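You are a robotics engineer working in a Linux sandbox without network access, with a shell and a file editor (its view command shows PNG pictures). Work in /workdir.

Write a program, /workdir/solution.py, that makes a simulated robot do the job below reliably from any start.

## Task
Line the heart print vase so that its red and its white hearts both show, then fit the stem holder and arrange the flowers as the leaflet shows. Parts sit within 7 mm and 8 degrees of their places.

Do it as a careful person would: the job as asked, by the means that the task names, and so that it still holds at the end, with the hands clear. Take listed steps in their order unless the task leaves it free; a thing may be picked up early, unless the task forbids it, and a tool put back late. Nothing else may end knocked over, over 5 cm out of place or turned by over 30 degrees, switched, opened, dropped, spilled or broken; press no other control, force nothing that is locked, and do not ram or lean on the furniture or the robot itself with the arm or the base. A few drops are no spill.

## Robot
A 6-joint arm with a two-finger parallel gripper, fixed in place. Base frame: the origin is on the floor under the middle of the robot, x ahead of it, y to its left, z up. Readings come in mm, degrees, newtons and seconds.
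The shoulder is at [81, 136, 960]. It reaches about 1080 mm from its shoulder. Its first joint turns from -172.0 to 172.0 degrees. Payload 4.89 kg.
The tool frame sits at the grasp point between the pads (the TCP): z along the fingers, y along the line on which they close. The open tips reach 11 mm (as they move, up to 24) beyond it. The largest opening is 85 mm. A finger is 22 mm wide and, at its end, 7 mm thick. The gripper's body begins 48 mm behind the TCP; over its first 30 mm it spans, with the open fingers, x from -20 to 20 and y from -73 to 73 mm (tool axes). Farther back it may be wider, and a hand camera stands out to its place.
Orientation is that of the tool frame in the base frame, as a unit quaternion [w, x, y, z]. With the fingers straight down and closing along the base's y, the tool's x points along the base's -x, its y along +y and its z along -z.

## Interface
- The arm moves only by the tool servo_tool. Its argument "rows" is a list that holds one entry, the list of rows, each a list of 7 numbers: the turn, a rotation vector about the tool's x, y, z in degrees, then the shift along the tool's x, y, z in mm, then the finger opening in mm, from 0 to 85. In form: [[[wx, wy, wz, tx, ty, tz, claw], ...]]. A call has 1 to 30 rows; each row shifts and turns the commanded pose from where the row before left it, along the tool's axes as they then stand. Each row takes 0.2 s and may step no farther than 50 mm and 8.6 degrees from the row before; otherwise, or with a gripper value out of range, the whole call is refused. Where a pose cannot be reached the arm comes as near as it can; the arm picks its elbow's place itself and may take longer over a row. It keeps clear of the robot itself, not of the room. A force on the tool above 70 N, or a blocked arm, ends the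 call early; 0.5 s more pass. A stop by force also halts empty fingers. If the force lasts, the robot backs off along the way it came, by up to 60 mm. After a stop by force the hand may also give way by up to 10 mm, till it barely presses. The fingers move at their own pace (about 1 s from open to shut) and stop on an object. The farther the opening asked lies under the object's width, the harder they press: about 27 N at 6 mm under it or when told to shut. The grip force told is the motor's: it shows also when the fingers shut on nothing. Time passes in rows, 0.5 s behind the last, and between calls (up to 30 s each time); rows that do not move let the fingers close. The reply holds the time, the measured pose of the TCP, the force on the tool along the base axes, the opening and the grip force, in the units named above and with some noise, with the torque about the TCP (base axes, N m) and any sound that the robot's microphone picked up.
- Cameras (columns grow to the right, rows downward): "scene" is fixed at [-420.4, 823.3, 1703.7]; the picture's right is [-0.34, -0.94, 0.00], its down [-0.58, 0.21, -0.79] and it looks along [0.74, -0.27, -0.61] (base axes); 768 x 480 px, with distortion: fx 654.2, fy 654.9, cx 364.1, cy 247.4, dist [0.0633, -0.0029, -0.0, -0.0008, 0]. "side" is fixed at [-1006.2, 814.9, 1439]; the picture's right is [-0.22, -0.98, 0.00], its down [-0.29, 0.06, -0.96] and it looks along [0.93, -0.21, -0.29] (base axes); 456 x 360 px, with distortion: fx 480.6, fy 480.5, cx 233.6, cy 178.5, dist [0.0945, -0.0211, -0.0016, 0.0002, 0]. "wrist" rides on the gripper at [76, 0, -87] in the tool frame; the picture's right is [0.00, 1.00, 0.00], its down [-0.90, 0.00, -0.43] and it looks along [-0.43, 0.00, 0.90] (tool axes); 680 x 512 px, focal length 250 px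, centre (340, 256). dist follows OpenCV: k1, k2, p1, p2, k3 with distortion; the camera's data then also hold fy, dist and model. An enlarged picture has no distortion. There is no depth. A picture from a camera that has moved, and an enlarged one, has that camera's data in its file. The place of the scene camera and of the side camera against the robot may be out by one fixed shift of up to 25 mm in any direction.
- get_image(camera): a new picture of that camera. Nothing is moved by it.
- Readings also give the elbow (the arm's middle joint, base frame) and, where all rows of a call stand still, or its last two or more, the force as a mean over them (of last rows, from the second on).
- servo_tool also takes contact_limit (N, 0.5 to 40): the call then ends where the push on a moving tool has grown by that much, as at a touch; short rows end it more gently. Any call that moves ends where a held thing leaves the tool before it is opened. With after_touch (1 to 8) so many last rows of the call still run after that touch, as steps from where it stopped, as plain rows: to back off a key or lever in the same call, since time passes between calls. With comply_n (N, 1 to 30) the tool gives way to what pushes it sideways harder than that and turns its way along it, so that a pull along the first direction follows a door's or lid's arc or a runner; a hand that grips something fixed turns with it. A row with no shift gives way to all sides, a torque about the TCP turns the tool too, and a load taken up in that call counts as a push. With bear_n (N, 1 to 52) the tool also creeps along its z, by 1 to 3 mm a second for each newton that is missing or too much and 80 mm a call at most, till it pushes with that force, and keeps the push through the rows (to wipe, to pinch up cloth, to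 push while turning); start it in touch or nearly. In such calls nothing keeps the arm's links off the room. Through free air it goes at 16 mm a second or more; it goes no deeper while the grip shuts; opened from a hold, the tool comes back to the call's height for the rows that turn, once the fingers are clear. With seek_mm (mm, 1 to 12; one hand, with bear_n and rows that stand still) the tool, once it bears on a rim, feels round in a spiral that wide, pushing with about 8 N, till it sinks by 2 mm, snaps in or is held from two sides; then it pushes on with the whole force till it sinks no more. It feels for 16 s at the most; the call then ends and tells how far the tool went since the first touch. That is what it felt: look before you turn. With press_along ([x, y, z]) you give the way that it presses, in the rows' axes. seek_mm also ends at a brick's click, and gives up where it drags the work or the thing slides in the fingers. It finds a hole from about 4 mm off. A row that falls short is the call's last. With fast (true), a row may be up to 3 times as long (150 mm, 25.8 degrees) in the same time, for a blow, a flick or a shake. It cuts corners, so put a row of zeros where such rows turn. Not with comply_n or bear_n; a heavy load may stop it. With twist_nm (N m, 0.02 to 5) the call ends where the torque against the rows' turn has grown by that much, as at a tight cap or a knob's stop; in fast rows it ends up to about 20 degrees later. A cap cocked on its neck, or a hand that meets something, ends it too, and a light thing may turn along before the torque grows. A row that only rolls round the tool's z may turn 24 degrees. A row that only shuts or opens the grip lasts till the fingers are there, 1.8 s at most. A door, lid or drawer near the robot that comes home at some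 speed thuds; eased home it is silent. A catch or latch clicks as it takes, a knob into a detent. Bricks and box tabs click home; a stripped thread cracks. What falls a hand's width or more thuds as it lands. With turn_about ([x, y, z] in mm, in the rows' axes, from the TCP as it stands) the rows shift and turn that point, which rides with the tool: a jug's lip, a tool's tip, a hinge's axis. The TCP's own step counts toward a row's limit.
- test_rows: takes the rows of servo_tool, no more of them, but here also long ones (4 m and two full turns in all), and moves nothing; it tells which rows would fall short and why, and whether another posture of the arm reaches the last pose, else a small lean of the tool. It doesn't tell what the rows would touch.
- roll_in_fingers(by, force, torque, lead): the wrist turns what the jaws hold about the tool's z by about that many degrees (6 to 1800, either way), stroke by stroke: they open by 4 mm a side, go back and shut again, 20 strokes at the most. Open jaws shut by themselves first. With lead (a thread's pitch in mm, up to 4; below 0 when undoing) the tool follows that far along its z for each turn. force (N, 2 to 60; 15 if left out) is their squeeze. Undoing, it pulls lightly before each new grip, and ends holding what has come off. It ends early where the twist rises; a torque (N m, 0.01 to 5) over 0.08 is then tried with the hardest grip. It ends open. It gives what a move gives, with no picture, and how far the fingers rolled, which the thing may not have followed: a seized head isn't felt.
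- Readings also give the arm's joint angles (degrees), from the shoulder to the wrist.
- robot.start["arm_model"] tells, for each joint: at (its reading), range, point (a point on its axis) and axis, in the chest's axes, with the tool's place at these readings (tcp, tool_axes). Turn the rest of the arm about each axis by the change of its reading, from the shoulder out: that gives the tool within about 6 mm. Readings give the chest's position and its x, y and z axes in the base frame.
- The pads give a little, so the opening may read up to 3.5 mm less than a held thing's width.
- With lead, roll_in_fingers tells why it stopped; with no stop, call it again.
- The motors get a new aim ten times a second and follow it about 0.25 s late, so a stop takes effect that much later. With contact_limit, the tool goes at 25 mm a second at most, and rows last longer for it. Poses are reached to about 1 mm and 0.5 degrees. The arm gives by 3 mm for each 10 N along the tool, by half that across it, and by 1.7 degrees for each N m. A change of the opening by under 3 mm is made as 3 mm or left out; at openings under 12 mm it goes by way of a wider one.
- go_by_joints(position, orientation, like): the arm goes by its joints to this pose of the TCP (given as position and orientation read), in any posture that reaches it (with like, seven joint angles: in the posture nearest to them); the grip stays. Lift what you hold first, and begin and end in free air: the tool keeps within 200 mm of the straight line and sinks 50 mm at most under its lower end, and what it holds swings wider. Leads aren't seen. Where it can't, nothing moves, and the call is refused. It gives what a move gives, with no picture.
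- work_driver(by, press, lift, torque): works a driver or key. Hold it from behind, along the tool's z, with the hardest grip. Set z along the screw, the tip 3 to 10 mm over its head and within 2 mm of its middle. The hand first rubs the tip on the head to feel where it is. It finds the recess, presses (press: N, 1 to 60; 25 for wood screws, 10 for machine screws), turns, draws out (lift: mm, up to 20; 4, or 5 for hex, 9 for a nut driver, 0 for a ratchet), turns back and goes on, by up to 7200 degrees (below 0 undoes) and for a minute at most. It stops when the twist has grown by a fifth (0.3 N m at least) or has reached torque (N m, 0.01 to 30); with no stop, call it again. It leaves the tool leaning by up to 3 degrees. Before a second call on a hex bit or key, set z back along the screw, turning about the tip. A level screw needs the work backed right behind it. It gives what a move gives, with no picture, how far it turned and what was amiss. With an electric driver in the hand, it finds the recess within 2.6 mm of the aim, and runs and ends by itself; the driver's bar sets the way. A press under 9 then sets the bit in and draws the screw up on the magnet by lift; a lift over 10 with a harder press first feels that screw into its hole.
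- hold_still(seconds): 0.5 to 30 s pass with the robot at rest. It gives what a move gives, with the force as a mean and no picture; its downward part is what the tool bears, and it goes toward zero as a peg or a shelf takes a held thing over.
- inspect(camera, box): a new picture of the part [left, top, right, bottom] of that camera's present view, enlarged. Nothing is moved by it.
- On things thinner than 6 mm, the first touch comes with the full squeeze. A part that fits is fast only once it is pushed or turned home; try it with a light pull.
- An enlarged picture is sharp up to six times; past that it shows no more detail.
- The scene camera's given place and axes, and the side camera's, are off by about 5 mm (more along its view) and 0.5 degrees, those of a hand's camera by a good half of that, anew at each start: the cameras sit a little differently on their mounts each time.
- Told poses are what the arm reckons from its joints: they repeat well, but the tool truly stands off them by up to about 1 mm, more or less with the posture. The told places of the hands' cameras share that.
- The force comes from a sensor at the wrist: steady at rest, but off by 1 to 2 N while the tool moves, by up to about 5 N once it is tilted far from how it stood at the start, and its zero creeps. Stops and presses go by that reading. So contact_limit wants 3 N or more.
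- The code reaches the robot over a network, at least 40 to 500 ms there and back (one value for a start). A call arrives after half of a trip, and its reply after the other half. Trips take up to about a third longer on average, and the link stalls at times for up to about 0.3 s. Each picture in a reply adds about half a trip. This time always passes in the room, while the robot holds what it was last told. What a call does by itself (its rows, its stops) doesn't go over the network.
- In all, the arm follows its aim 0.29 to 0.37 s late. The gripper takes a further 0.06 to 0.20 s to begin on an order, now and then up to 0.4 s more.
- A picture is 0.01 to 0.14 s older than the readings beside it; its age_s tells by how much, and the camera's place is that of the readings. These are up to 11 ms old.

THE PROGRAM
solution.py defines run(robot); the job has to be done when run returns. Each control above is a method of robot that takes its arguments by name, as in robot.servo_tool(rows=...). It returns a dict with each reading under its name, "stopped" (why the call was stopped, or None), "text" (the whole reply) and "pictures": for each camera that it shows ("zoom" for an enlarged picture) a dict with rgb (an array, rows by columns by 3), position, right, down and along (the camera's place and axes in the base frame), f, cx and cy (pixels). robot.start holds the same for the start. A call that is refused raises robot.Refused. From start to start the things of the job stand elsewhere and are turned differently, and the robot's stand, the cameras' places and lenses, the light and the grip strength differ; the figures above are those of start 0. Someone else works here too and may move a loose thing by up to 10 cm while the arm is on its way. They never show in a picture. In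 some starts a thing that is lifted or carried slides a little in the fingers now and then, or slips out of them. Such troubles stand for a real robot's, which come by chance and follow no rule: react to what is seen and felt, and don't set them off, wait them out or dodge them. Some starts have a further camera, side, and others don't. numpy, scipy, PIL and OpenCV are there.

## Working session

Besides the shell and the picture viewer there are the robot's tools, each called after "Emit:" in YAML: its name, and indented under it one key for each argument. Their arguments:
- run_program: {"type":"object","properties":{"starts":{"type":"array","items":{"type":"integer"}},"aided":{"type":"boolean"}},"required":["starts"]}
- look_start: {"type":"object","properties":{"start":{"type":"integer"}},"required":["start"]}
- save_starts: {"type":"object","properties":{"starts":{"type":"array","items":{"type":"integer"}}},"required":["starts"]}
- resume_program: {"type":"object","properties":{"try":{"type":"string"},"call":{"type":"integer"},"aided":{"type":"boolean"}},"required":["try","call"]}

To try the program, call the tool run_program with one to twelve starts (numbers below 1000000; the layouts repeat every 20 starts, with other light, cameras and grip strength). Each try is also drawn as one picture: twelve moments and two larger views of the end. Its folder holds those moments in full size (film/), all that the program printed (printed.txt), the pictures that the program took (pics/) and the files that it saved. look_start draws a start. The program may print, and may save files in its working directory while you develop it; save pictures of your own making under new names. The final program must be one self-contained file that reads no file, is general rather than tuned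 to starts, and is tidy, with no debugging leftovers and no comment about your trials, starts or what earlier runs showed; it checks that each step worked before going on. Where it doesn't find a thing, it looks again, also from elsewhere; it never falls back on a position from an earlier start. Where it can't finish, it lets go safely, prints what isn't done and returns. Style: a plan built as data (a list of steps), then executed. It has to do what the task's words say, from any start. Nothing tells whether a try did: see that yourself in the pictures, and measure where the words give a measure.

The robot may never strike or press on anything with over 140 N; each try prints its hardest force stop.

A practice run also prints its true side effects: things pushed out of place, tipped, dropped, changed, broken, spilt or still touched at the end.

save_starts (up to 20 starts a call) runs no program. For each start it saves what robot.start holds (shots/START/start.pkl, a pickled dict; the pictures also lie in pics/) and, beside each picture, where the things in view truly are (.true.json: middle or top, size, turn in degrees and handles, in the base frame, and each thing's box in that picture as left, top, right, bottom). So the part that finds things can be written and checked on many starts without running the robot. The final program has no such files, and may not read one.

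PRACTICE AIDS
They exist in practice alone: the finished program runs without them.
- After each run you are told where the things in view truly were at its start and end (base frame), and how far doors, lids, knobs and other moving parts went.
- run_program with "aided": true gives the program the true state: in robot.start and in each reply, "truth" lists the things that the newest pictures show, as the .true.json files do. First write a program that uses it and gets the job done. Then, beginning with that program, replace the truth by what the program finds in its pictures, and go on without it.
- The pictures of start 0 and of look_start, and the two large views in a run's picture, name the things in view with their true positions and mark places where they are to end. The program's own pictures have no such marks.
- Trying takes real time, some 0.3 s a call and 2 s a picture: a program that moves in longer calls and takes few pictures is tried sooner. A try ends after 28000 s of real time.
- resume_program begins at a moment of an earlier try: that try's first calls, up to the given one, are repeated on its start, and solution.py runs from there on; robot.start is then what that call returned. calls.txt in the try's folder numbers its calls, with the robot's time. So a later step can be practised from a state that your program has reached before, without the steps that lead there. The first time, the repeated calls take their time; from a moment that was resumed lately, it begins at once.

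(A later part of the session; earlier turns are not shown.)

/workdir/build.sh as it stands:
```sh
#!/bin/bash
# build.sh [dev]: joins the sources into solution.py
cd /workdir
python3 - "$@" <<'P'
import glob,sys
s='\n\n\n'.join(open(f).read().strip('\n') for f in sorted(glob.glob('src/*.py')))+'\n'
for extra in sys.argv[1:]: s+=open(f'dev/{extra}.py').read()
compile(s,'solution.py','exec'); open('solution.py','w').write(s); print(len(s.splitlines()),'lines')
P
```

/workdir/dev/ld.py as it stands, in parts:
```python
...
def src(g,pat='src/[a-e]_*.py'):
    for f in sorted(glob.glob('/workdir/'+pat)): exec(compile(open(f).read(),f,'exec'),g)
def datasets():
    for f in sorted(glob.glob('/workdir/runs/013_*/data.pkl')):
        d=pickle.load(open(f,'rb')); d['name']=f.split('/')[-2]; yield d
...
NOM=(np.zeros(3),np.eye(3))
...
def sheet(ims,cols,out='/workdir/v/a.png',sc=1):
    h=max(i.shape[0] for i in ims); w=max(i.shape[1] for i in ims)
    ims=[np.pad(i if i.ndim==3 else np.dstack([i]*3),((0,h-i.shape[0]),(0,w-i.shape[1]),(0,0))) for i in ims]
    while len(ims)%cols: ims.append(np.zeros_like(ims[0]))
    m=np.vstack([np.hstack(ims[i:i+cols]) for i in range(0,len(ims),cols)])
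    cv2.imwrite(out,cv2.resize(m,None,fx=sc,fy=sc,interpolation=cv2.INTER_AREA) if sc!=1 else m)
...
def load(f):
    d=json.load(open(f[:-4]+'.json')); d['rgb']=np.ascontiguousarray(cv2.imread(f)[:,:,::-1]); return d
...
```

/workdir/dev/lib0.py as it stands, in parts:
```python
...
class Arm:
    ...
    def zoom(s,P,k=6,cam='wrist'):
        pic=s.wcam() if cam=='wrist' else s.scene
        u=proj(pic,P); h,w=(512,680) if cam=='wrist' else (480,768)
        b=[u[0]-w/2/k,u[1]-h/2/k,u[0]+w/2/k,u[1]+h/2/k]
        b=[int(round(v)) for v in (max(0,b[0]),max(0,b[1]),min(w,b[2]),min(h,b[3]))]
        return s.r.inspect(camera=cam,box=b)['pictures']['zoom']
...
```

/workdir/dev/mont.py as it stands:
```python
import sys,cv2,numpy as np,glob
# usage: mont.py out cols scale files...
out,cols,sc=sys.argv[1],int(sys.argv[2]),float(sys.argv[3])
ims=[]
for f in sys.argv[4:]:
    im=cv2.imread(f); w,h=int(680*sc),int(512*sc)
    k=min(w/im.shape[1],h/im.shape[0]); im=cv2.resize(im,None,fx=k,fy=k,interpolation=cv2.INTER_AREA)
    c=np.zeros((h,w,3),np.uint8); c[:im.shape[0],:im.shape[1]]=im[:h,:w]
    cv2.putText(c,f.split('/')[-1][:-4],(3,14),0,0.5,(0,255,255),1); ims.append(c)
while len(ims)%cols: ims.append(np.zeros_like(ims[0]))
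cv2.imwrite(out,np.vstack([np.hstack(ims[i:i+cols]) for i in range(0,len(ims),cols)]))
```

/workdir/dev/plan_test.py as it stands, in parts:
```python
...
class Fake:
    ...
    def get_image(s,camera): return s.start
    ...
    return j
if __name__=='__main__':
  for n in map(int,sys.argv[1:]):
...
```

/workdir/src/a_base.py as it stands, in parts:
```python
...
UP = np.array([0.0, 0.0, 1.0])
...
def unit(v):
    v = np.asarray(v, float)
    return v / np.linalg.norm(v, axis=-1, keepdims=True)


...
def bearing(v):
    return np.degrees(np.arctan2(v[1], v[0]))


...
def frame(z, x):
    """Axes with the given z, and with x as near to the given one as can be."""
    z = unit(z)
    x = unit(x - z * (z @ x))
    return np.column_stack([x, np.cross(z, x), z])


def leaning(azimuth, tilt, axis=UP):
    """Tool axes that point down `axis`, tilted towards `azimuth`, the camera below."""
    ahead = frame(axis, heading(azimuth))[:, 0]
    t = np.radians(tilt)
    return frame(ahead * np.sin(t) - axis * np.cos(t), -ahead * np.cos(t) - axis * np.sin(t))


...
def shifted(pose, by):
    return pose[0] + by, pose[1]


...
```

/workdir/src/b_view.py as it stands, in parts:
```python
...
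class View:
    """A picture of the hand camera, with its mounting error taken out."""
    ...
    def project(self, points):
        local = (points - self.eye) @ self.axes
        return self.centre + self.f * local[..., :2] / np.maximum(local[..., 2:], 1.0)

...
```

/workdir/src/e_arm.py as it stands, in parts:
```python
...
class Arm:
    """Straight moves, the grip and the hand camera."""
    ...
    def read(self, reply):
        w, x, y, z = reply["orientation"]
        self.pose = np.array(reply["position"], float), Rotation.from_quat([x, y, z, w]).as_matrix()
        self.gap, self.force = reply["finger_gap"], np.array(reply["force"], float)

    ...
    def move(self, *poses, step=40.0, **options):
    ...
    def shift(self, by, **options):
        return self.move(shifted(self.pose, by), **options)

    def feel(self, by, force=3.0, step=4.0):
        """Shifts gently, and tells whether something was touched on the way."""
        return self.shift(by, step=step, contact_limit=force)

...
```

```bash
cd /workdir && sed -n '/=== step 2/,$p' runs/018_start2/log.txt | cut -c1-200 | grep -v "fit holder\|look<" ; echo -----;  sed -n '/=== step 2/,$p' runs/018_start5/log.txt | cut -c1-200 | grep -v "fit holder\|look<"
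```

```text
=== step 2 fit_holder [] after call 34 wall 86s cpu 6s
       > route [ 448.  655. 1061.] 
 35   55.1 travel<view<find                   3 [ 448.9  654.6 1061.9] F [ 0.3  0.6 -0.1] g 85.1 0.1  
       > fit vase_edges [485.9 710.1 905.7] d[-0.1 -0.4  0.7] turn[-0.  -0.1  0. ] q=0.78 
       > fit vase_edges [486.1 710.3 905.4] d[-0.5 -0.8  0.4] turn[-0.   0.1 -0. ] q=0.77 
       > fit liner_outline [484.3 711.  898.2] d[-1.7  0.6  0.2] turn[-0.2 -0.   0. ] q=0.82 
       > route [299. 681. 961.] 
 38   57.3 travel<view<find                   5 [298.4 681.  960.6] F [0.  0.  0.3] g 85.1 0.0  
       > route [322. 733. 879.] 
 40   59.0 travel<pick<fit_holder             3 [321.3 732.8 878.5] F [-0.2  0.   0.8] g 45.1 0.0  
 42   60.3 settle<pick<fit_holder             1 [322.2 733.3 878.6] F [-0.1  0.1  0.9] g 45.1 0.2  
 43   63.0 feel<pick<fit_holder               10 [322.9 733.2 833.7] F [0.1 0.2 1.2] g 45.1 0.1  
 45   64.4 settle<pick<fit_holder             1 [322.1 732.3 832.6] F [-0.1  0.4  1. ] g 45.1 0.0  
 46   65.3 settle<pick<fit_holder             1 [321.4 732.7 833.4] F [0.  0.1 0.5] g 45.1 0.0  
 47   67.3 grip<pick<fit_holder               3 [321.4 732.7 833.5] F [-0.1  0.3  0.5] g 21.6 25.3  
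 48   69.3 pick<fit_holder                    6 [321.  732.6 883.7] F [-0.2  0.1 -0.2] g 21.6 25.1  
       > best_turn yaw -34 (1.8s)
       > route [395. 678. 981.] [ 476.  687. 1033.] [482. 700. 996.] 
 49   74.0 travel<fit_holder                  9 [482.2 699.8 996.4] F [ 0.1  0.  -0.3] g 21.6 25.0  
       > see_held_part in hand [ 2.8 -1.2 31.1] axis [-23.7  -0.2 -52.2] | at [486.4 709.5 967. ] mid [486.4 709.5 967. ] true [([485.0, 709.0, 959.0], -35.0, 0, [931.0, 987.0])] 
 51   75.4 settle<fit_holder                  2 [480.8 701.4 974.8] F [-0.2  0.  -0.1] g 21.6 24.9  
 52   76.3 settle<fit_holder                  1 [480.8 701.2 974.9] F [-0.1 -0.1  0. ] g 21.6 25.4  
 53   77.3 settle<fit_holder                  1 [479.3 700.8 975.4] F [ 0.5  0.  -0.2] g 21.6 25.6  
 54   79.9 feel<fit_holder                    9 [479.3 701.  955. ] F [0.  0.2 0. ] g 21.6 25.0  
 55   80.8 settle<fit_holder                  1 [481.7 700.6 952.6] F [-0.3 -0.1  0. ] g 21.6 25.3  
 56   83.0 feel<fit_holder                    7 [481.6 700.1 944.2] F [-0.4 -0.4  1.3] g 21.6 25.0 stopped in row 7: the force on the tool changed by as much as was aske 
 57   83.9 settle<fit_holder                  1 [482.8 700.3 951.1] F [ 0.  -0.4 -0.5] g 21.6 25.1  
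 58   84.9 settle<fit_holder                  1 [482.9 700.7 952.1] F [-0.6 -0.7 -0.8] g 21.6 25.3  
 59   86.9 feel<fit_holder                    7 [483.2 700.3 944.7] F [-0.9 -0.2 -0.7] g 21.6 25.1 stopped in row 7: the force on the tool changed by as much as was aske 
 60   87.8 settle<fit_holder                  1 [481.1 701.4 952.6] F [ 0.1 -0.7 -1. ] g 21.6 25.4  
 61   88.8 settle<fit_holder                  1 [482.2 701.5 952.5] F [-0.5 -0.5 -0.4] g 21.6 25.2  
 62   90.8 feel<fit_holder                    7 [482.3 700.8 944.5] F [-0.5 -0.1  1.2] g 21.6 25.2 stopped in row 7: the force on the tool changed by as much as was aske 
 63   91.8 settle<fit_holder                  1 [480.5 701.7 950.9] F [ 0.3 -0.7 -0.7] g 21.6 25.4  
 64   92.7 settle<fit_holder                  1 [481.2 701.1 953. ] F [-0.2  0.6 -0.5] g 21.6 25.3  
 65   93.7 settle<fit_holder                  1 [480.4 701.8 951.8] F [-0.2 -0.4 -0.1] g 21.6 25.3  
 66   95.6 feel<fit_holder                    7 [481.  701.3 944.6] F [ 0.8 -0.7  0.3] g 21.6 25.2 stopped in row 7: the force on the tool changed by as much as was aske 
 67   96.6 settle<fit_holder                  1 [479.8 699.9 953.1] F [ 0.2  0.1 -0.2] g 21.6 24.5  
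 68   97.6 settle<fit_holder                  1 [479.8 700.2 951.4] F [ 0.2  0.2 -0.1] g 21.6 25.8  
 69   99.4 feel<fit_holder                    7 [479.9 700.8 945.4] F [0.1 0.7 0. ] g 21.6 25.2 stopped in row 6: the force on the tool changed by as much as was aske 
 70  100.3 settle<fit_holder                  1 [481.2 699.  953.1] F [ 0.1  0.5 -0.5] g 21.6 25.6  
 71  101.3 settle<fit_holder                  1 [481.1 698.8 951.7] F [ 0.   0.3 -0.4] g 21.6 25.3  
 72  103.2 feel<fit_holder                    7 [480.9 698.8 944.3] F [0.5 0.9 1.1] g 21.6 24.8 stopped in row 6: the force on the tool changed by as much as was aske 
 73  104.1 settle<fit_holder                  1 [481.8 698.4 953.1] F [-0.6  0.  -0.7] g 21.6 25.4  
 74  105.1 settle<fit_holder                  1 [482.4 699.4 951.7] F [ 0.1  0.2 -0.7] g 21.6 25.1  
 75  107.0 feel<fit_holder                    7 [482.  699.5 944.2] F [-0.7  0.8  1.2] g 21.6 25.4 stopped in row 7: the force on the tool changed by as much as was aske 
-----
=== step 2 fit_holder [] after call 36 wall 83s cpu 6s
       > route [ 489.  603. 1061.] 
 37   52.5 travel<view<find                   3 [ 489.6  602.1 1061.3] F [-0.8 -0.2 -0.3] g 85.1 0.1  
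       > fit vase_edges [530.9 654.  906.2] d[-0.3 -0.6  1.2] turn[-0.  -0.1 -0. ] q=0.78 
       > fit vase_edges [532.1 655.  905.7] d[-0.5 -1.   0.7] turn[ 0.   0.1 -0. ] q=0.84 
       > fit liner_outline [530.6 655.1 899.9] d[-0.6  0.5  1.9] turn[-0.   0.5 -0. ] q=0.81 
       > route [321. 706. 961.] 
 40   54.6 travel<view<find                   6 [320.2 706.2 960.8] F [-0.8  0.1 -0.6] g 85.1 0.1  
       > route [344. 757. 879.] 
 42   56.1 travel<pick<fit_holder             3 [345.1 756.8 879.8] F [ 0.3  0.6 -0.5] g 45.2 0.0  
 44   57.2 settle<pick<fit_holder             1 [344.3 757.2 878.4] F [-0.5  0.2 -0.6] g 45.2 0.1  
 45   59.8 feel<pick<fit_holder               10 [344.6 757.1 833.3] F [-0.7  0.4  0. ] g 45.2 0.0  
 47   61.9 grip<pick<fit_holder               3 [344.5 757.1 833.5] F [-0.8  0.3 -0.1] g 21.1 21.8  
 48   63.8 pick<fit_holder                    6 [344.4 757.1 883. ] F [ 0.2  0.6 -1.4] g 21.1 21.6  
       > best_turn yaw -39 (1.8s)
       > route [ 539.  637. 1068.] [528. 646. 995.] 
 49   68.7 travel<fit_holder                  10 [527.8 645.4 994.9] F [-0.2  0.3 -1.1] g 21.1 21.5  
       > see_held_part in hand [ 3.4  0.2 30.1] axis [-24.2  -0.1 -51.9] | at [531.8 654.3 966.2] mid [531.8 654.3 966.2] true [([533.0, 654.0, 957.0], -39.0, 0, [929.0, 985.0])] 
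 51   69.9 settle<fit_holder                  2 [526.7 645.5 974.2] F [ 0.4  0.6 -1. ] g 21.1 21.7  
 52   72.3 feel<fit_holder                    9 [526.5 645.8 953.9] F [ 0.1  0.4 -0.6] g 21.1 21.5  
 53   73.2 settle<fit_holder                  1 [528.4 644.8 951.7] F [-0.5  0.  -0.6] g 21.1 21.5  
 54   74.0 settle<fit_holder                  1 [527.9 646.1 951.3] F [-0.6 -0.5 -0.8] g 21.1 21.0  
 55   75.9 feel<fit_holder                    7 [528.2 646.  944.4] F [-0.6 -0.9  0.1] g 21.1 21.1 stopped in row 7: the force on the tool changed by as much as was aske 
 56   76.7 settle<fit_holder                  1 [529.  645.2 951. ] F [-0.7  0.2 -1.6] g 21.1 21.4  
 57   78.5 feel<fit_holder                    7 [528.9 645.6 944.3] F [-1.9  0.2 -0.7] g 21.1 21.5 stopped in row 6: the force on the tool changed by as much as was aske 
 58   79.3 settle<fit_holder                  1 [528.2 646.7 951.1] F [-0.3 -0.6 -2.2] g 21.1 21.7  
 59   80.2 settle<fit_holder                  1 [528.8 647.5 952.1] F [-1.  -0.8 -1.8] g 21.1 21.3  
 60   81.8 feel<fit_holder                    7 [529.2 647.2 944.8] F [-0.6 -0.8 -0.3] g 21.1 21.2 stopped in row 6: the force on the tool changed by as much as was aske 
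 61   82.7 settle<fit_holder                  1 [527.7 647.1 951.1] F [-0.4 -1.2 -1.6] g 21.1 21.6  
 62   84.4 feel<fit_holder                    7 [527.7 646.8 945.8] F [-0.1 -0.1 -0.8] g 21.1 21.0 stopped in row 6: the force on the tool changed by as much as was aske 
 63   85.2 settle<fit_holder                  1 [527.2 645.6 951.2] F [-0.4 -0.1 -1.3] g 21.1 21.2  
 64   86.9 feel<fit_holder                    7 [527.6 646.  945.4] F [-0.2 -0.4 -1.1] g 21.1 21.4 stopped in row 6: the force on the tool changed by as much as was aske 
 65   87.8 settle<fit_holder                  1 [526.5 645.  951.1] F [-0.2  0.5 -1.7] g 21.1 21.8  
 66   88.6 settle<fit_holder                  1 [527.9 644.6 951.9] F [ 0.1  0.4 -1.7] g 21.1 22.1  
 67   90.4 feel<fit_holder                    7 [528.2 644.8 943.7] F [-0.1  0.1 -1.2] g 21.1 22.1 stopped in row 6: the force on the tool changed by as much as was aske 
 68   91.3 settle<fit_holder                  1 [528.9 644.3 951.7] F [-0.4  0.6 -1.2] g 21.1 21.5  
 69   93.2 feel<fit_holder                    7 [529.  644.4 944.2] F [-0.5 -0.1  0.1] g 21.1 21.5 stopped in row 7: the force on the tool changed by as much as was aske 
```

```bash
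cd /workdir && sed -n '/=== step 8/,$p' runs/018_start1/log.txt | cut -c1-240; echo -----;  sed -n '/=== step 8/,$p' runs/018_start3/log.txt | cut -c1-240; grep -h best_turn runs/018_*/log.txt
```

```text
=== step 8 plant ['red rose', 90] after call 155 wall 424s cpu 15s
       > route [675. 422. 977.] [686. 430. 975.] 
156  252.2 travel<take_stem<plant             11 [685.7 430.2 975.6] F [-0.4 -0.4  0.8] g 51.7 0.0  
157        look<see_standing<take_stem        inspect [213, 71, 451, 250]
       > trace red rose end[-0.2 -0.  33.4] head[ -0.7  -0.  157. ] seen=1.00 
158  253.4 settle<take_stem<plant             1 [685.8 431.2 973.6] F [ 0.  -0.3  1. ] g 51.7 0.0  
159  254.5 settle<take_stem<plant             1 [685.8 431.  974.8] F [ 0.3 -0.5  0.8] g 51.7 0.1  
160  257.3 feel<take_stem<plant               10 [685.4 430.3 929.9] F [0.2 0.6 0.6] g 51.7 0.1  
161        look<see_standing<take_stem        inspect [181, 112, 482, 338]
       > trace red rose end[ 0.   0.  33.4] head[ -0.2  -0.  157. ] seen=1.00 
162  258.6 settle<take_stem<plant             1 [685.3 430.3 929.9] F [0.  0.3 0.5] g 51.7 0.1  
163  260.6 grip<take_stem<plant               3 [685.8 431.  930.7] F [0.3 0.  2.9] g 28.8 14.1  
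164  262.9 take_stem<plant                    7 [685.6 431.  981.2] F [0.6 0.2 0.9] g 28.8 14.1  
       > take_stem red rose 90 lean 37 
       > route [ 694.  613. 1149.] [ 604.  776. 1111.] [ 579.  757. 1092.] [ 581.  752. 1087.] (0.9s)
165  267.6 travel<plant                       15 [ 582.6  752.2 1086.4] F [-0.5  0.1 -0.2] g 28.8 14.2  
166        look<see_held_stem<plant           inspect [179, 0, 482, 228]
       > trace red rose end[-0.2 -0.  81.3] head[ -0.2  -0.  157. ] seen=0.99 
       > see_held_stem in hand [ 28.3  -1.8 167.1] axis [ -9.8   0.8 -56.4] | at [610.5 764.4 919.7] mid [ 596.7  758.8 1002.9] true [([570.0, 737.0, 1005.0], -50.0, 18, [918.0, 1093.0])] 
       > fit holder_edges [534.3 691.2 913. ] d[-0.5  0.1  1.5] turn[ 0.  -0.  -0.2] q=0.77 
       > fit holder_edges [534.3 691.2 913. ] d[-0.3 -0.5  1.5] turn[ 0.  -0.  -1.7] q=0.77 
167  269.1 settle<plant                       4 [ 582.7  752.1 1085.6] F [ 1.  -1.   0.4] g 28.8 14.0   out of reach, approached as far as the arm can
-----
=== step 8 plant ['red rose', 90] after call 157 wall 477s cpu 16s
       > route [ 575.  579. 1028.] [566. 543. 977.] [577. 551. 975.] 
158  253.7 travel<take_stem<plant             7 [577.5 550.9 974.6] F [-2.4  0.1  2.3] g 52.0 0.1  
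159        look<see_standing<take_stem        inspect [223, 80, 447, 249]
       > trace red rose end[ 0.2 -0.  33.1] head[  0.   0. 157.] seen=1.00 
160  256.7 feel<take_stem<plant               10 [577.6 550.6 929.7] F [-2.3  0.2  2.5] g 52.0 0.2  
161        look<see_standing<take_stem        inspect [194, 119, 478, 333]
       > trace red rose end[ 0.  -0.  33.6] head[ -0.   0. 157.] seen=1.00 
162  257.9 settle<take_stem<plant             1 [577.6 550.6 929.7] F [-2.5  0.   2.9] g 52.0 0.0  
163  260.6 grip<take_stem<plant               3 [577.2 550.6 930.5] F [-2.4 -0.1  5.5] g 29.2 15.1  
164  262.8 take_stem<plant                    7 [577.  550.4 981.6] F [-1.9  0.   1.9] g 29.2 15.4  
       > take_stem red rose 90 lean 37 
       > best_turn yaw -38 (1.8s)
       > best_turn yaw -34 (1.8s)
       > best_turn yaw -39 (1.8s)
       > best_turn yaw -39 (1.8s)
```

```bash
cd /workdir && for r in 018_start1 018_start3 017_start8 016_start8; do echo == $r; sed -n '/=== step 2/,/=== step 3/p' runs/$r/log.txt | cut -c1-200 | grep  "fit_holder\|see_held" | grep -v "look<\|pick\|view" ; done; ls runs/018_start2/film runs/018_start2/pics | tail -30
```

```text
== 018_start1
=== step 2 fit_holder [] after call 33 wall 85s cpu 6s
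 45   71.6 travel<fit_holder                  9 [531.7 683.  995. ] F [-0.1  0.2 -0.5] g 21.2 22.1  
       > see_held_part in hand [ 3.3  0.3 30.6] axis [-24.2   0.1 -51.9] | at [535.9 692.1 966. ] mid [535.9 692.1 966. ] true [([535.0, 693.0, 958.0], -37.0, 0, [930.0, 986.0])] 
 47   73.2 settle<fit_holder                  2 [529.5 682.1 974.3] F [ 1.5 -0.8 -1. ] g 21.2 22.8  
 48   75.8 feel<fit_holder                    9 [529.7 682.4 954.8] F [ 0.  -0.6  0.1] g 21.2 22.2  
 49   76.8 settle<fit_holder                  1 [531.4 682.1 951.3] F [ 0.8  0.4 -0.2] g 21.2 22.8  
 50   79.2 feel<fit_holder                    7 [531.6 682.2 940.4] F [ 0.1 -0.4  1.9] g 21.2 22.6 stopped in row 7: the force on the tool changed by as much as was aske 
 51   81.0 grip<let_go<fit_holder             3 [531.6 682.3 940.5] F [-0.2  0.   1.5] g 44.8 0.1  
 52   82.6 let_go<fit_holder                  4 [531.5 681.8 985.4] F [0.6 0.4 0. ] g 44.8 0.2  
== 018_start3
=== step 2 fit_holder [] after call 34 wall 85s cpu 6s
 47   71.0 travel<fit_holder                  10 [557.5 683.2 995.2] F [-1.2  0.2  0.9] g 21.1 28.8  
       > see_held_part in hand [ 2.9 -0.5 30.6] axis [-23.9   0.1 -52.1] | at [562.5 692.1 966.3] mid [562.5 692.1 966.3] true [([561.0, 692.0, 958.0], -39.0, 0, [930.0, 986.0])] 
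 49   72.5 settle<fit_holder                  2 [557.1 683.2 974.5] F [-1.3  0.3  1.1] g 21.1 29.4  
 50   73.5 settle<fit_holder                  1 [557.1 684.  974. ] F [-1.2 -0.1  1. ] g 21.1 28.5  
 51   76.1 feel<fit_holder                    9 [557.6 684.3 954.3] F [-1.5 -0.1  0.9] g 21.1 29.1  
 52   77.1 settle<fit_holder                  1 [556.9 683.5 951.9] F [-1.2  0.   1. ] g 21.1 28.8  
 53   79.2 feel<fit_holder                    7 [557.  683.2 943.7] F [-1.7  0.1  2.9] g 21.1 29.1 stopped in row 7: the force on the tool changed by as much as was aske 
 54   80.2 settle<fit_holder                  1 [558.1 683.2 950.7] F [-1.9  0.1  0.1] g 21.1 28.4  
 55   81.2 settle<fit_holder                  1 [558.1 683.2 950.8] F [-2.  -0.1 -0.3] g 21.1 28.1  
 56   83.2 feel<fit_holder                    7 [558.  683.2 944.5] F [-2.1 -0.1  1.9] g 21.1 28.8 stopped in row 6: the force on the tool changed by as much as was aske 
 57   84.2 settle<fit_holder                  1 [557.5 684.3 951.2] F [-2.1 -0.7  0.3] g 21.1 29.0  
 58   86.1 feel<fit_holder                    7 [557.9 684.2 943.9] F [-1.8 -0.9  1.6] g 21.1 28.7 stopped in row 7: the force on the tool changed by as much as was aske 
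 59   87.1 settle<fit_holder                  1 [556.8 684.1 951.9] F [-1.4 -0.5  0.2] g 21.1 28.8  
 60   89.1 feel<fit_holder                    7 [556.9 683.7 944.7] F [-0.9 -0.2  1.7] g 21.1 27.9 stopped in row 7: the force on the tool changed by as much as was aske 
 61   90.0 settle<fit_holder                  1 [555.7 683.7 950.9] F [-1.  -0.1 -0.1] g 21.1 28.4  
 62   91.0 settle<fit_holder                  1 [555.8 682.9 951.6] F [-1.7  0.6  0.2] g 21.1 28.7  
 63   93.0 feel<fit_holder                    7 [556.1 682.7 944.5] F [-1.1  0.7  2.1] g 21.1 28.3 stopped in row 7: the force on the tool changed by as much as was aske 
 64   94.0 settle<fit_holder                  1 [556.1 681.8 951.6] F [-1.4  0.3  0.3] g 21.1 28.6  
 65   96.2 feel<fit_holder                    7 [556.6 682.3 940.3] F [-1.   0.5  2.3] g 21.1 29.0 stopped in row 7: the force on the tool changed by as much as was aske 
 66   98.0 grip<let_go<fit_holder             3 [556.6 682.3 940.3] F [-1.4  0.   1.8] g 45.6 0.2  
 67   99.6 let_go<fit_holder                  4 [556.2 682.5 985.4] F [-0.9  0.1  0.9] g 45.6 0.1  
== 017_start8
=== step 2 fit_holder [] after call 39 wall 92s cpu 6s
 54   94.6 travel<fit_holder                  7 [549.6 667.2 995.8] F [ 0.9  0.1 -0.7] g 21.2 32.0  
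       > see_held_part in hand [ 3.3  0.7 31.1] axis [-24.1   0.  -52. ] | at [553.5 676.6 966.2] mid [553.5 676.6 966.2] true [([554.0, 676.0, 958.0], -39.0, 0, [930.0, 986.0])] 
 56   96.7 settle<fit_holder                  2 [548.5 667.3 974.3] F [ 1.1  0.2 -0.7] g 21.2 32.1  
 57   98.0 settle<fit_holder                  1 [548.3 668.4 974.7] F [ 1.2  0.4 -0.7] g 21.2 32.4  
 58  100.8 feel<fit_holder                    9 [548.3 668.7 955.8] F [ 0.7  0.5 -0.4] g 21.2 31.8  
 59  102.0 settle<fit_holder                  1 [550.6 666.9 951.4] F [ 0.7  0.9 -0.9] g 21.2 31.7  
 60  103.2 settle<fit_holder                  1 [549.4 666.7 952.5] F [ 0.4  0.8 -0.6] g 21.2 32.3  
 61  105.7 feel<fit_holder                    7 [549.5 666.9 940.7] F [0.8 1.1 3.7] g 21.2 32.0  
 62  108.1 grip<let_go<fit_holder             3 [549.6 666.9 940.7] F [ 1.   0.5 -0.1] g 45.6 0.1  
 63  110.0 let_go<fit_holder                  4 [549.5 666.2 983.3] F [ 0.9  0.7 -0.1] g 45.6 0.0  
== 016_start8
011_zoom.json
011_zoom.png
013_zoom.json
013_zoom.png
015_zoom.json
015_zoom.png
018_zoom.json
018_zoom.png
021_zoom.json
021_zoom.png
023_zoom.json
023_zoom.png
025_zoom.json
025_zoom.png
028_zoom.json
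028_zoom.png
035_zoom.json
035_zoom.png
044_zoom.json
044_zoom.png
045_zoom.json
045_zoom.png
048_zoom.json
048_zoom.png
050_zoom.json
050_zoom.png
054_zoom.json
054_zoom.png
061_zoom.json
061_zoom.png
```

```bash
cd /workdir && ls runs/018_start2/film; python3 dev/mont.py v/a.png 2 1.2 runs/018_start2/pics/061_zoom.png runs/018_start2/pics/044_zoom.png runs/018_start2/film/*end*.png runs/018_start2/film/*11*.png 2>&1 | tail -1
```

```text
00_0s.png
01_14s.png
02_19s.png
03_33s.png
04_46s.png
05_52s.png
06_63s.png
07_69s.png
08_81s.png
09_93s.png
10_99s.png
11_107s.png
AttributeError: 'NoneType' object has no attribute 'shape'
```

View /workdir/runs/018_start2/film.png

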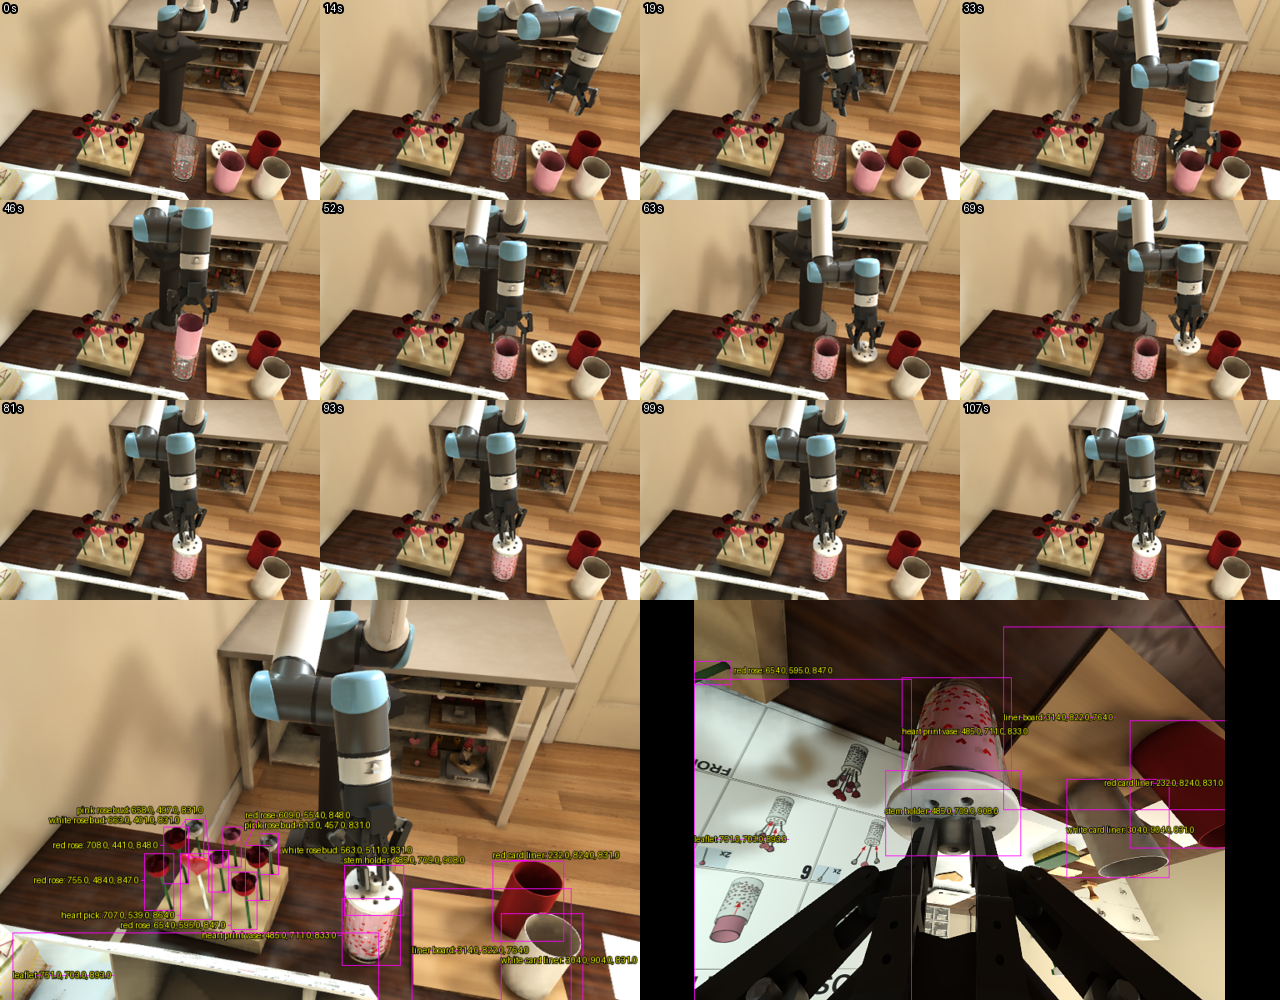

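```bash
cd /workdir && ls runs/018_start1/pics/*.png | tail -2; ls runs/018_start4/pics/*.png | tr '\n' ' '; python3 dev/mont.py v/a.png 3 0.9 $(ls runs/018_start1/pics/*zoom.png | tail -1) $(ls runs/018_start4/pics/*zoom.png | sed -n '1,3p;8p;12p')
```

```text
runs/018_start1/pics/194_zoom.png
runs/018_start1/pics/200_zoom.png
runs/018_start4/pics/000_scene.png runs/018_start4/pics/000_side.png runs/018_start4/pics/000_wrist.png runs/018_start4/pics/001_wrist.png runs/018_start4/pics/003_zoom.png runs/018_start4/pics/006_zoom.png runs/018_start4/pics/008_zoom.png runs/018_start4/pics/011_zoom.png runs/018_start4/pics/013_zoom.png runs/018_start4/pics/016_zoom.png runs/018_start4/pics/018_zoom.png runs/018_start4/pics/021_zoom.png runs/018_start4/pics/023_zoom.png runs/018_start4/pics/026_zoom.png runs/018_start4/pics/028_zoom.png runs/018_start4/pics/031_zoom.png runs/018_start4/pics/033_zoom.png runs/018_start4/pics/036_zoom.png runs/018_start4/pics/042_zoom.png runs/018_start4/pics/048_zoom.png runs/018_start4/pics/060_zoom.png runs/018_start4/pics/061_zoom.png 
```

View /workdir/v/a.png

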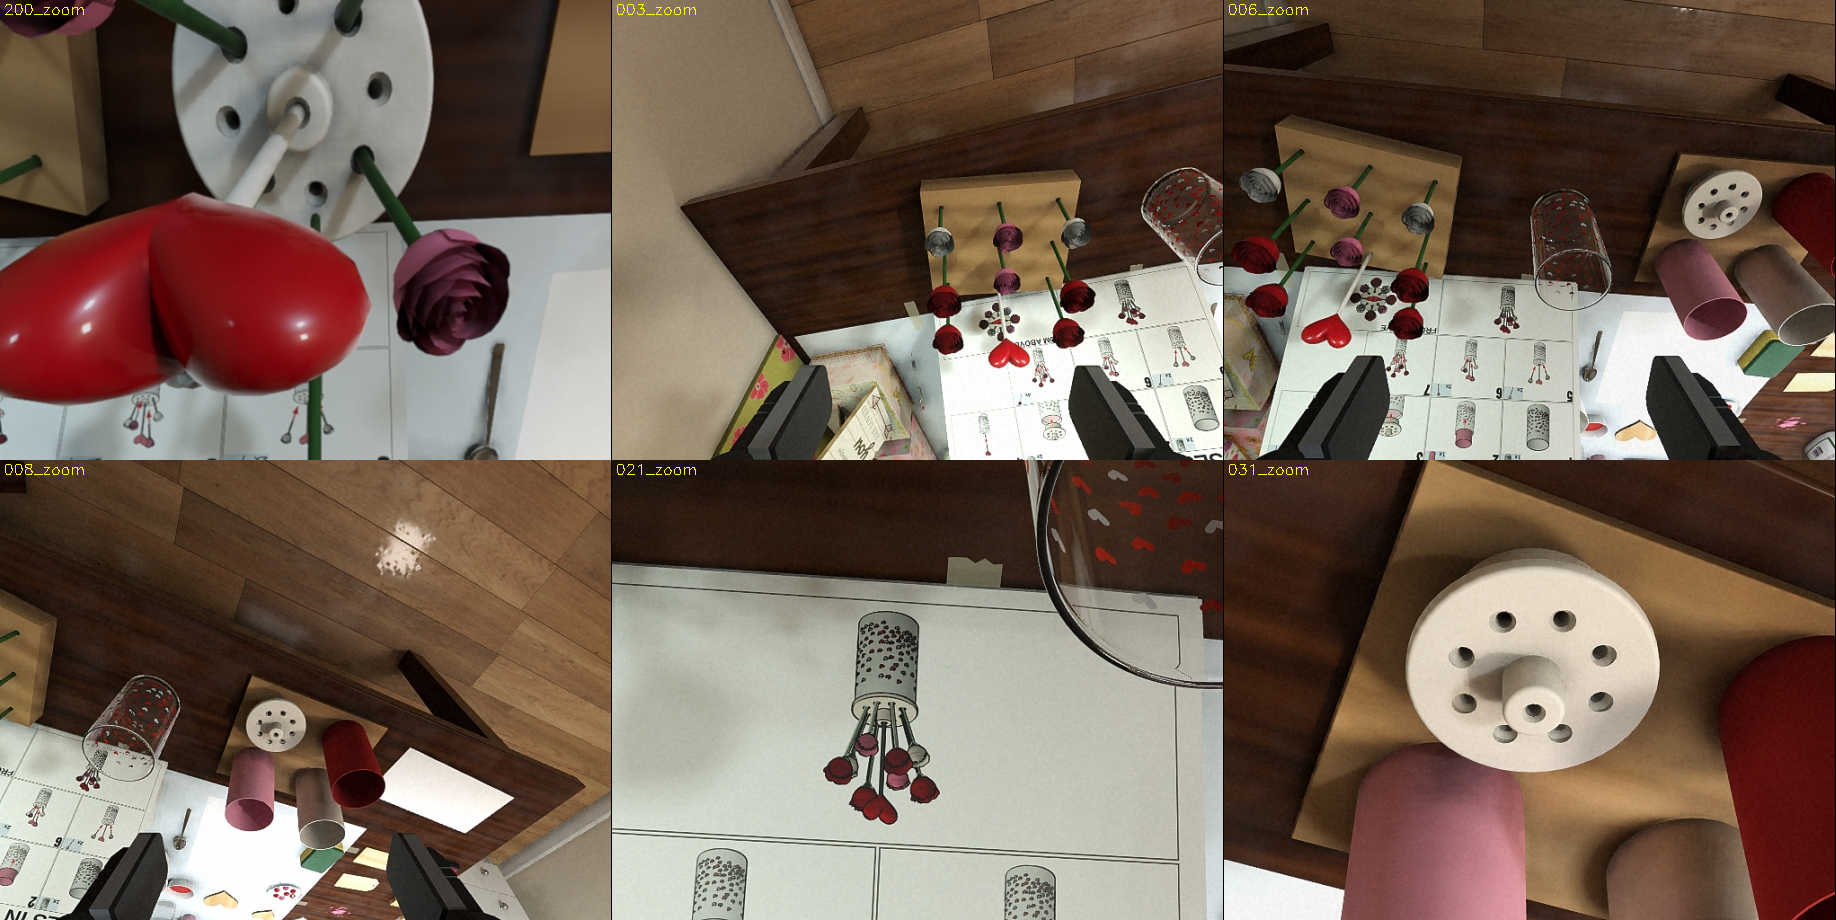

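```bash
cd /workdir && cat > dev/x1.py <<'P'
def run(robot):
    np.set_printoptions(precision=2,suppress=True)
    arm=Arm(robot); arm.opening=14
    def show(tag,r): arm.read(r); print(tag,r['clock'],arm.pose[0],'F',arm.force,'T',r['torque'],r['stopped'],r['text'][-260:] if tag=='seek' else '')
    start=arm.pose
    show('rest',robot.hold_still(seconds=0.5))
    for off in ((0,0),(1.5,0),(0,-1.5),(-1.5,0)):
        arm.move(shifted(start,[*off,4])); show('up',robot.hold_still(seconds=0.5))
        arm.feel(-7*UP,5,2); arm.shift(-0.8*UP); show('down',robot.hold_still(seconds=0.5))
    down=(arm.pose[1].T@-UP).tolist()
    show('seek',robot.servo_tool(rows=[[[0,0,0,0,0,0,14]]*2],bear_n=8,seek_mm=4,press_along=down))
    show('rest',robot.hold_still(seconds=0.5))
    arm.shift(70*UP,step=10)
    p=np.array([400,430,1150.]); arm.move((p,arm.pose[1]))
    sc=robot.get_image(camera='scene')['pictures']['scene']
    sight=unit(p-sc['position']); axis=frame(sight,UP)[:,0]
    arm.move((p,leaning(bearing(p),25,axis)))
    q=p-25*axis-sc['position']; u=sc['cx']+sc['f']*(q@sc['right'])/(q@sc['along']); v=sc['cy']+sc['f']*(q@sc['down'])/(q@sc['along'])
    robot.inspect(camera='scene',box=[int(u-64),int(v-40),int(u+64),int(v+40)])
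P
./build.sh x1
```

```text
1327 lines
```

Emit:
resume_program:
  try: "018_start2"
  call: 56
  aided: true

```text
start 2: the program ran to its end; ended at 129 s after 29 calls; force stops 0; side effects: stem holder is still touched; picture: runs/019_start2/film.png
truly, at the start (base frame, mm): heart print vase middle [485.0, 710.0, 833.0], turned 29.0 degrees; pink card liner middle [396.0, 821.0, 831.0], turned -42.0 degrees; stem holder middle [325.0, 742.0, 796.0], turned -42.0 degrees; heart pick middle [707.0, 539.0, 864.0], turned -48.0 degrees; red rose middle [654.0, 595.0, 847.0], turned -48.0 degrees; white rosebud middle [563.0, 511.0, 831.0], turned -48.0 degrees; red rose middle [755.0, 484.0, 847.0], turned -48.0 degrees; pink rosebud middle [613.0, 457.0, 831.0], turned -48.0 degrees; red rose middle [609.0, 554.0, 848.0], turned -48.0 degrees; white rosebud middle [663.0, 401.0, 831.0], turned -48.0 degrees; red rose middle [708.0, 441.0, 848.0], turned -48.0 degrees; pink rosebud middle [658.0, 497.0, 831.0], turned -48.0 degrees
truly, at the end (base frame, mm): heart print vase middle [486.0, 711.0, 833.0], turned 32.0 degrees; pink card liner middle [487.0, 712.0, 835.0], turned -36.0 degrees; stem holder middle [415.0, 450.0, 1123.0], turned -52.0 degrees; heart pick middle [707.0, 539.0, 864.0], turned -48.0 degrees; red rose middle [654.0, 595.0, 847.0], turned -48.0 degrees; white rosebud middle [563.0, 511.0, 831.0], turned -48.0 degrees; red rose middle [755.0, 484.0, 847.0], turned -48.0 degrees; pink rosebud middle [613.0, 457.0, 831.0], turned -48.0 degrees; red rose middle [609.0, 554.0, 848.0], turned -48.0 degrees; white rosebud middle [663.0, 401.0, 831.0], turned -48.0 degrees; red rose middle [708.0, 441.0, 848.0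], turned -48.0 degrees; pink rosebud middle [658.0, 497.0, 831.0], turned -48.0 degrees
rest 84.3 [481.6 699.9 944.1] F [ 0.1 -0.3  1. ] T [-0.11, 0.03, -0.01] None 
up 86.4 [481.7 700.2 947.7] F [-0.2 -0.1 -0.6] T [0.01, -0.01, -0.05] None 
down 90.1 [481.9 700.1 944.4] F [-0.1  0.   0.8] T [-0.06, 0.02, -0.05] None 
up 92.2 [483.2 700.3 946.9] F [-0.3 -0.6 -0.2] T [-0.14, 0.08, -0.03] None 
down 95.8 [483.2 700.  944.5] F [-1.1  0.   0.4] T [-0.07, 0.02, -0.03] None 
up 97.9 [481.5 699.  947.3] F [ 0.   0.3 -0.1] T [-0.08, 0.01, -0.05] None 
down 101.6 [481.7 699.4 940.8] F [0.5 1.4 2.3] T [-0.1, 0.15, -0.03] None 
up 103.7 [480.  699.6 947.3] F [ 0.3  0.  -0.4] T [-0.02, 0.04, -0.02] None 
down 107.3 [479.9 699.6 945.5] F [0.9 1.2 2.7] T [0.07, 0.07, -0.03] None 
seek 121.1 [483.7 699.8 939.1] F [0.3 1.6 1.9] T [-0.07, 0.0, -0.03] stopped in row 2: it sank and bears again, or is held from two sides; the commanded pose is now the measured one ool went since the first touch: [3.7, 0.1, -6.4]
chest position: [0.1, -0.1, 960.0]
chest axes: [[1.0, 0.0, 0.0], [0.0, 1.0, 0.0], [0.0, 0.0, 1.0]]
stopped in row 2: it sank and bears again, or is held from two sides; the commanded pose is now the measured one
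rest 122.2 [483.7 699.8 939. ] F [0.1 1.  1.2] T [-0.12, 0.02, -0.03] None
```

```bash
cd /workdir && python3 -c "
import cv2,glob
f=sorted(glob.glob('runs/019_start2/pics/*zoom.png'))[-1]; im=cv2.imread(f); print(f,im.shape); cv2.imwrite('v/a.png',cv2.resize(im,None,fx=1.5,fy=1.5))"
```

```text
runs/019_start2/pics/104_zoom.png (480, 768, 3)
```

View /workdir/v/a.png

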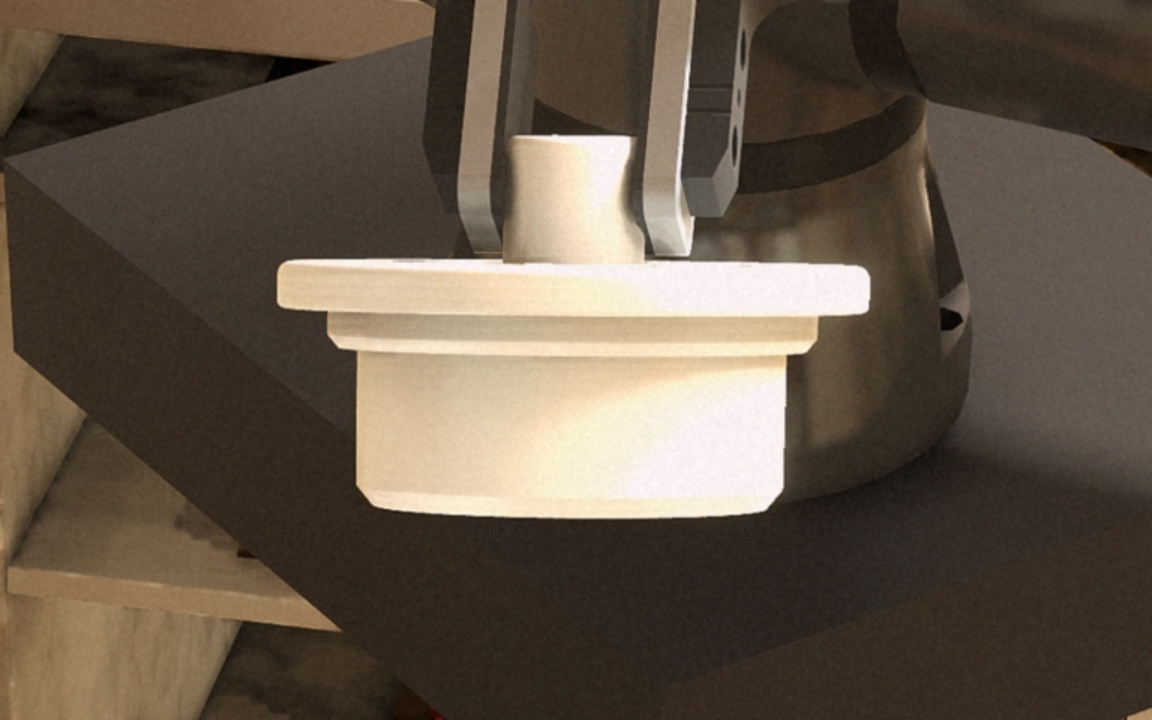

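```bash
cd /workdir && cat > dev/t13.py <<'P'
import sys; sys.path.insert(0,'dev')
from ld import *
src(globals())
def truth(n,name):
    for c in ('scene','side','wrist'):
        try:
            for t in json.load(open(f'shots/{n%20}/pics/000_{c}.true.json'))['things']:
                if t['name']==name: return t
        except FileNotFoundError: pass
def overviews():
    for d in sorted(glob.glob('runs/018_start*'))+['runs/017_start8']:
        n=int(d.split('start')[1]); yield n,[View(load(f),NOM,None) for f in sorted(glob.glob(d+'/pics/*zoom.png'))[:3]]
    for d in datasets(): yield int(d['name'].split('start')[1]),[View(d[k]['pic'],NOM,None) for k in ('s0','s1','s2')]
if __name__=='__main__':
    ims=[]
    for n,views in overviews():
        v=views[1]; c=np.array(truth(n,'heart print vase')['centre']); u=v.project(c).astype(int)
        r,g,b=np.moveaxis(v.rgb+4,-1,0)
        red=(r-np.maximum(g,b)*1.3)/(r+30)
        k=cv2.getStructuringElement(cv2.MORPH_ELLIPSE,(13,13))
        th=cv2.morphologyEx(red,cv2.MORPH_TOPHAT,k)
        cut=lambda a:cv2.getRectSubPix(np.ascontiguousarray(a),(170,200),tuple(map(float,u)))
        ims+= [cut(v.rgb[:,:,::-1].astype(np.uint8)),cut(np.clip(th*700,0,255).astype(np.uint8))]
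    sheet(ims,10)
P
python3 dev/t13.py
```

```text
(no output)
```

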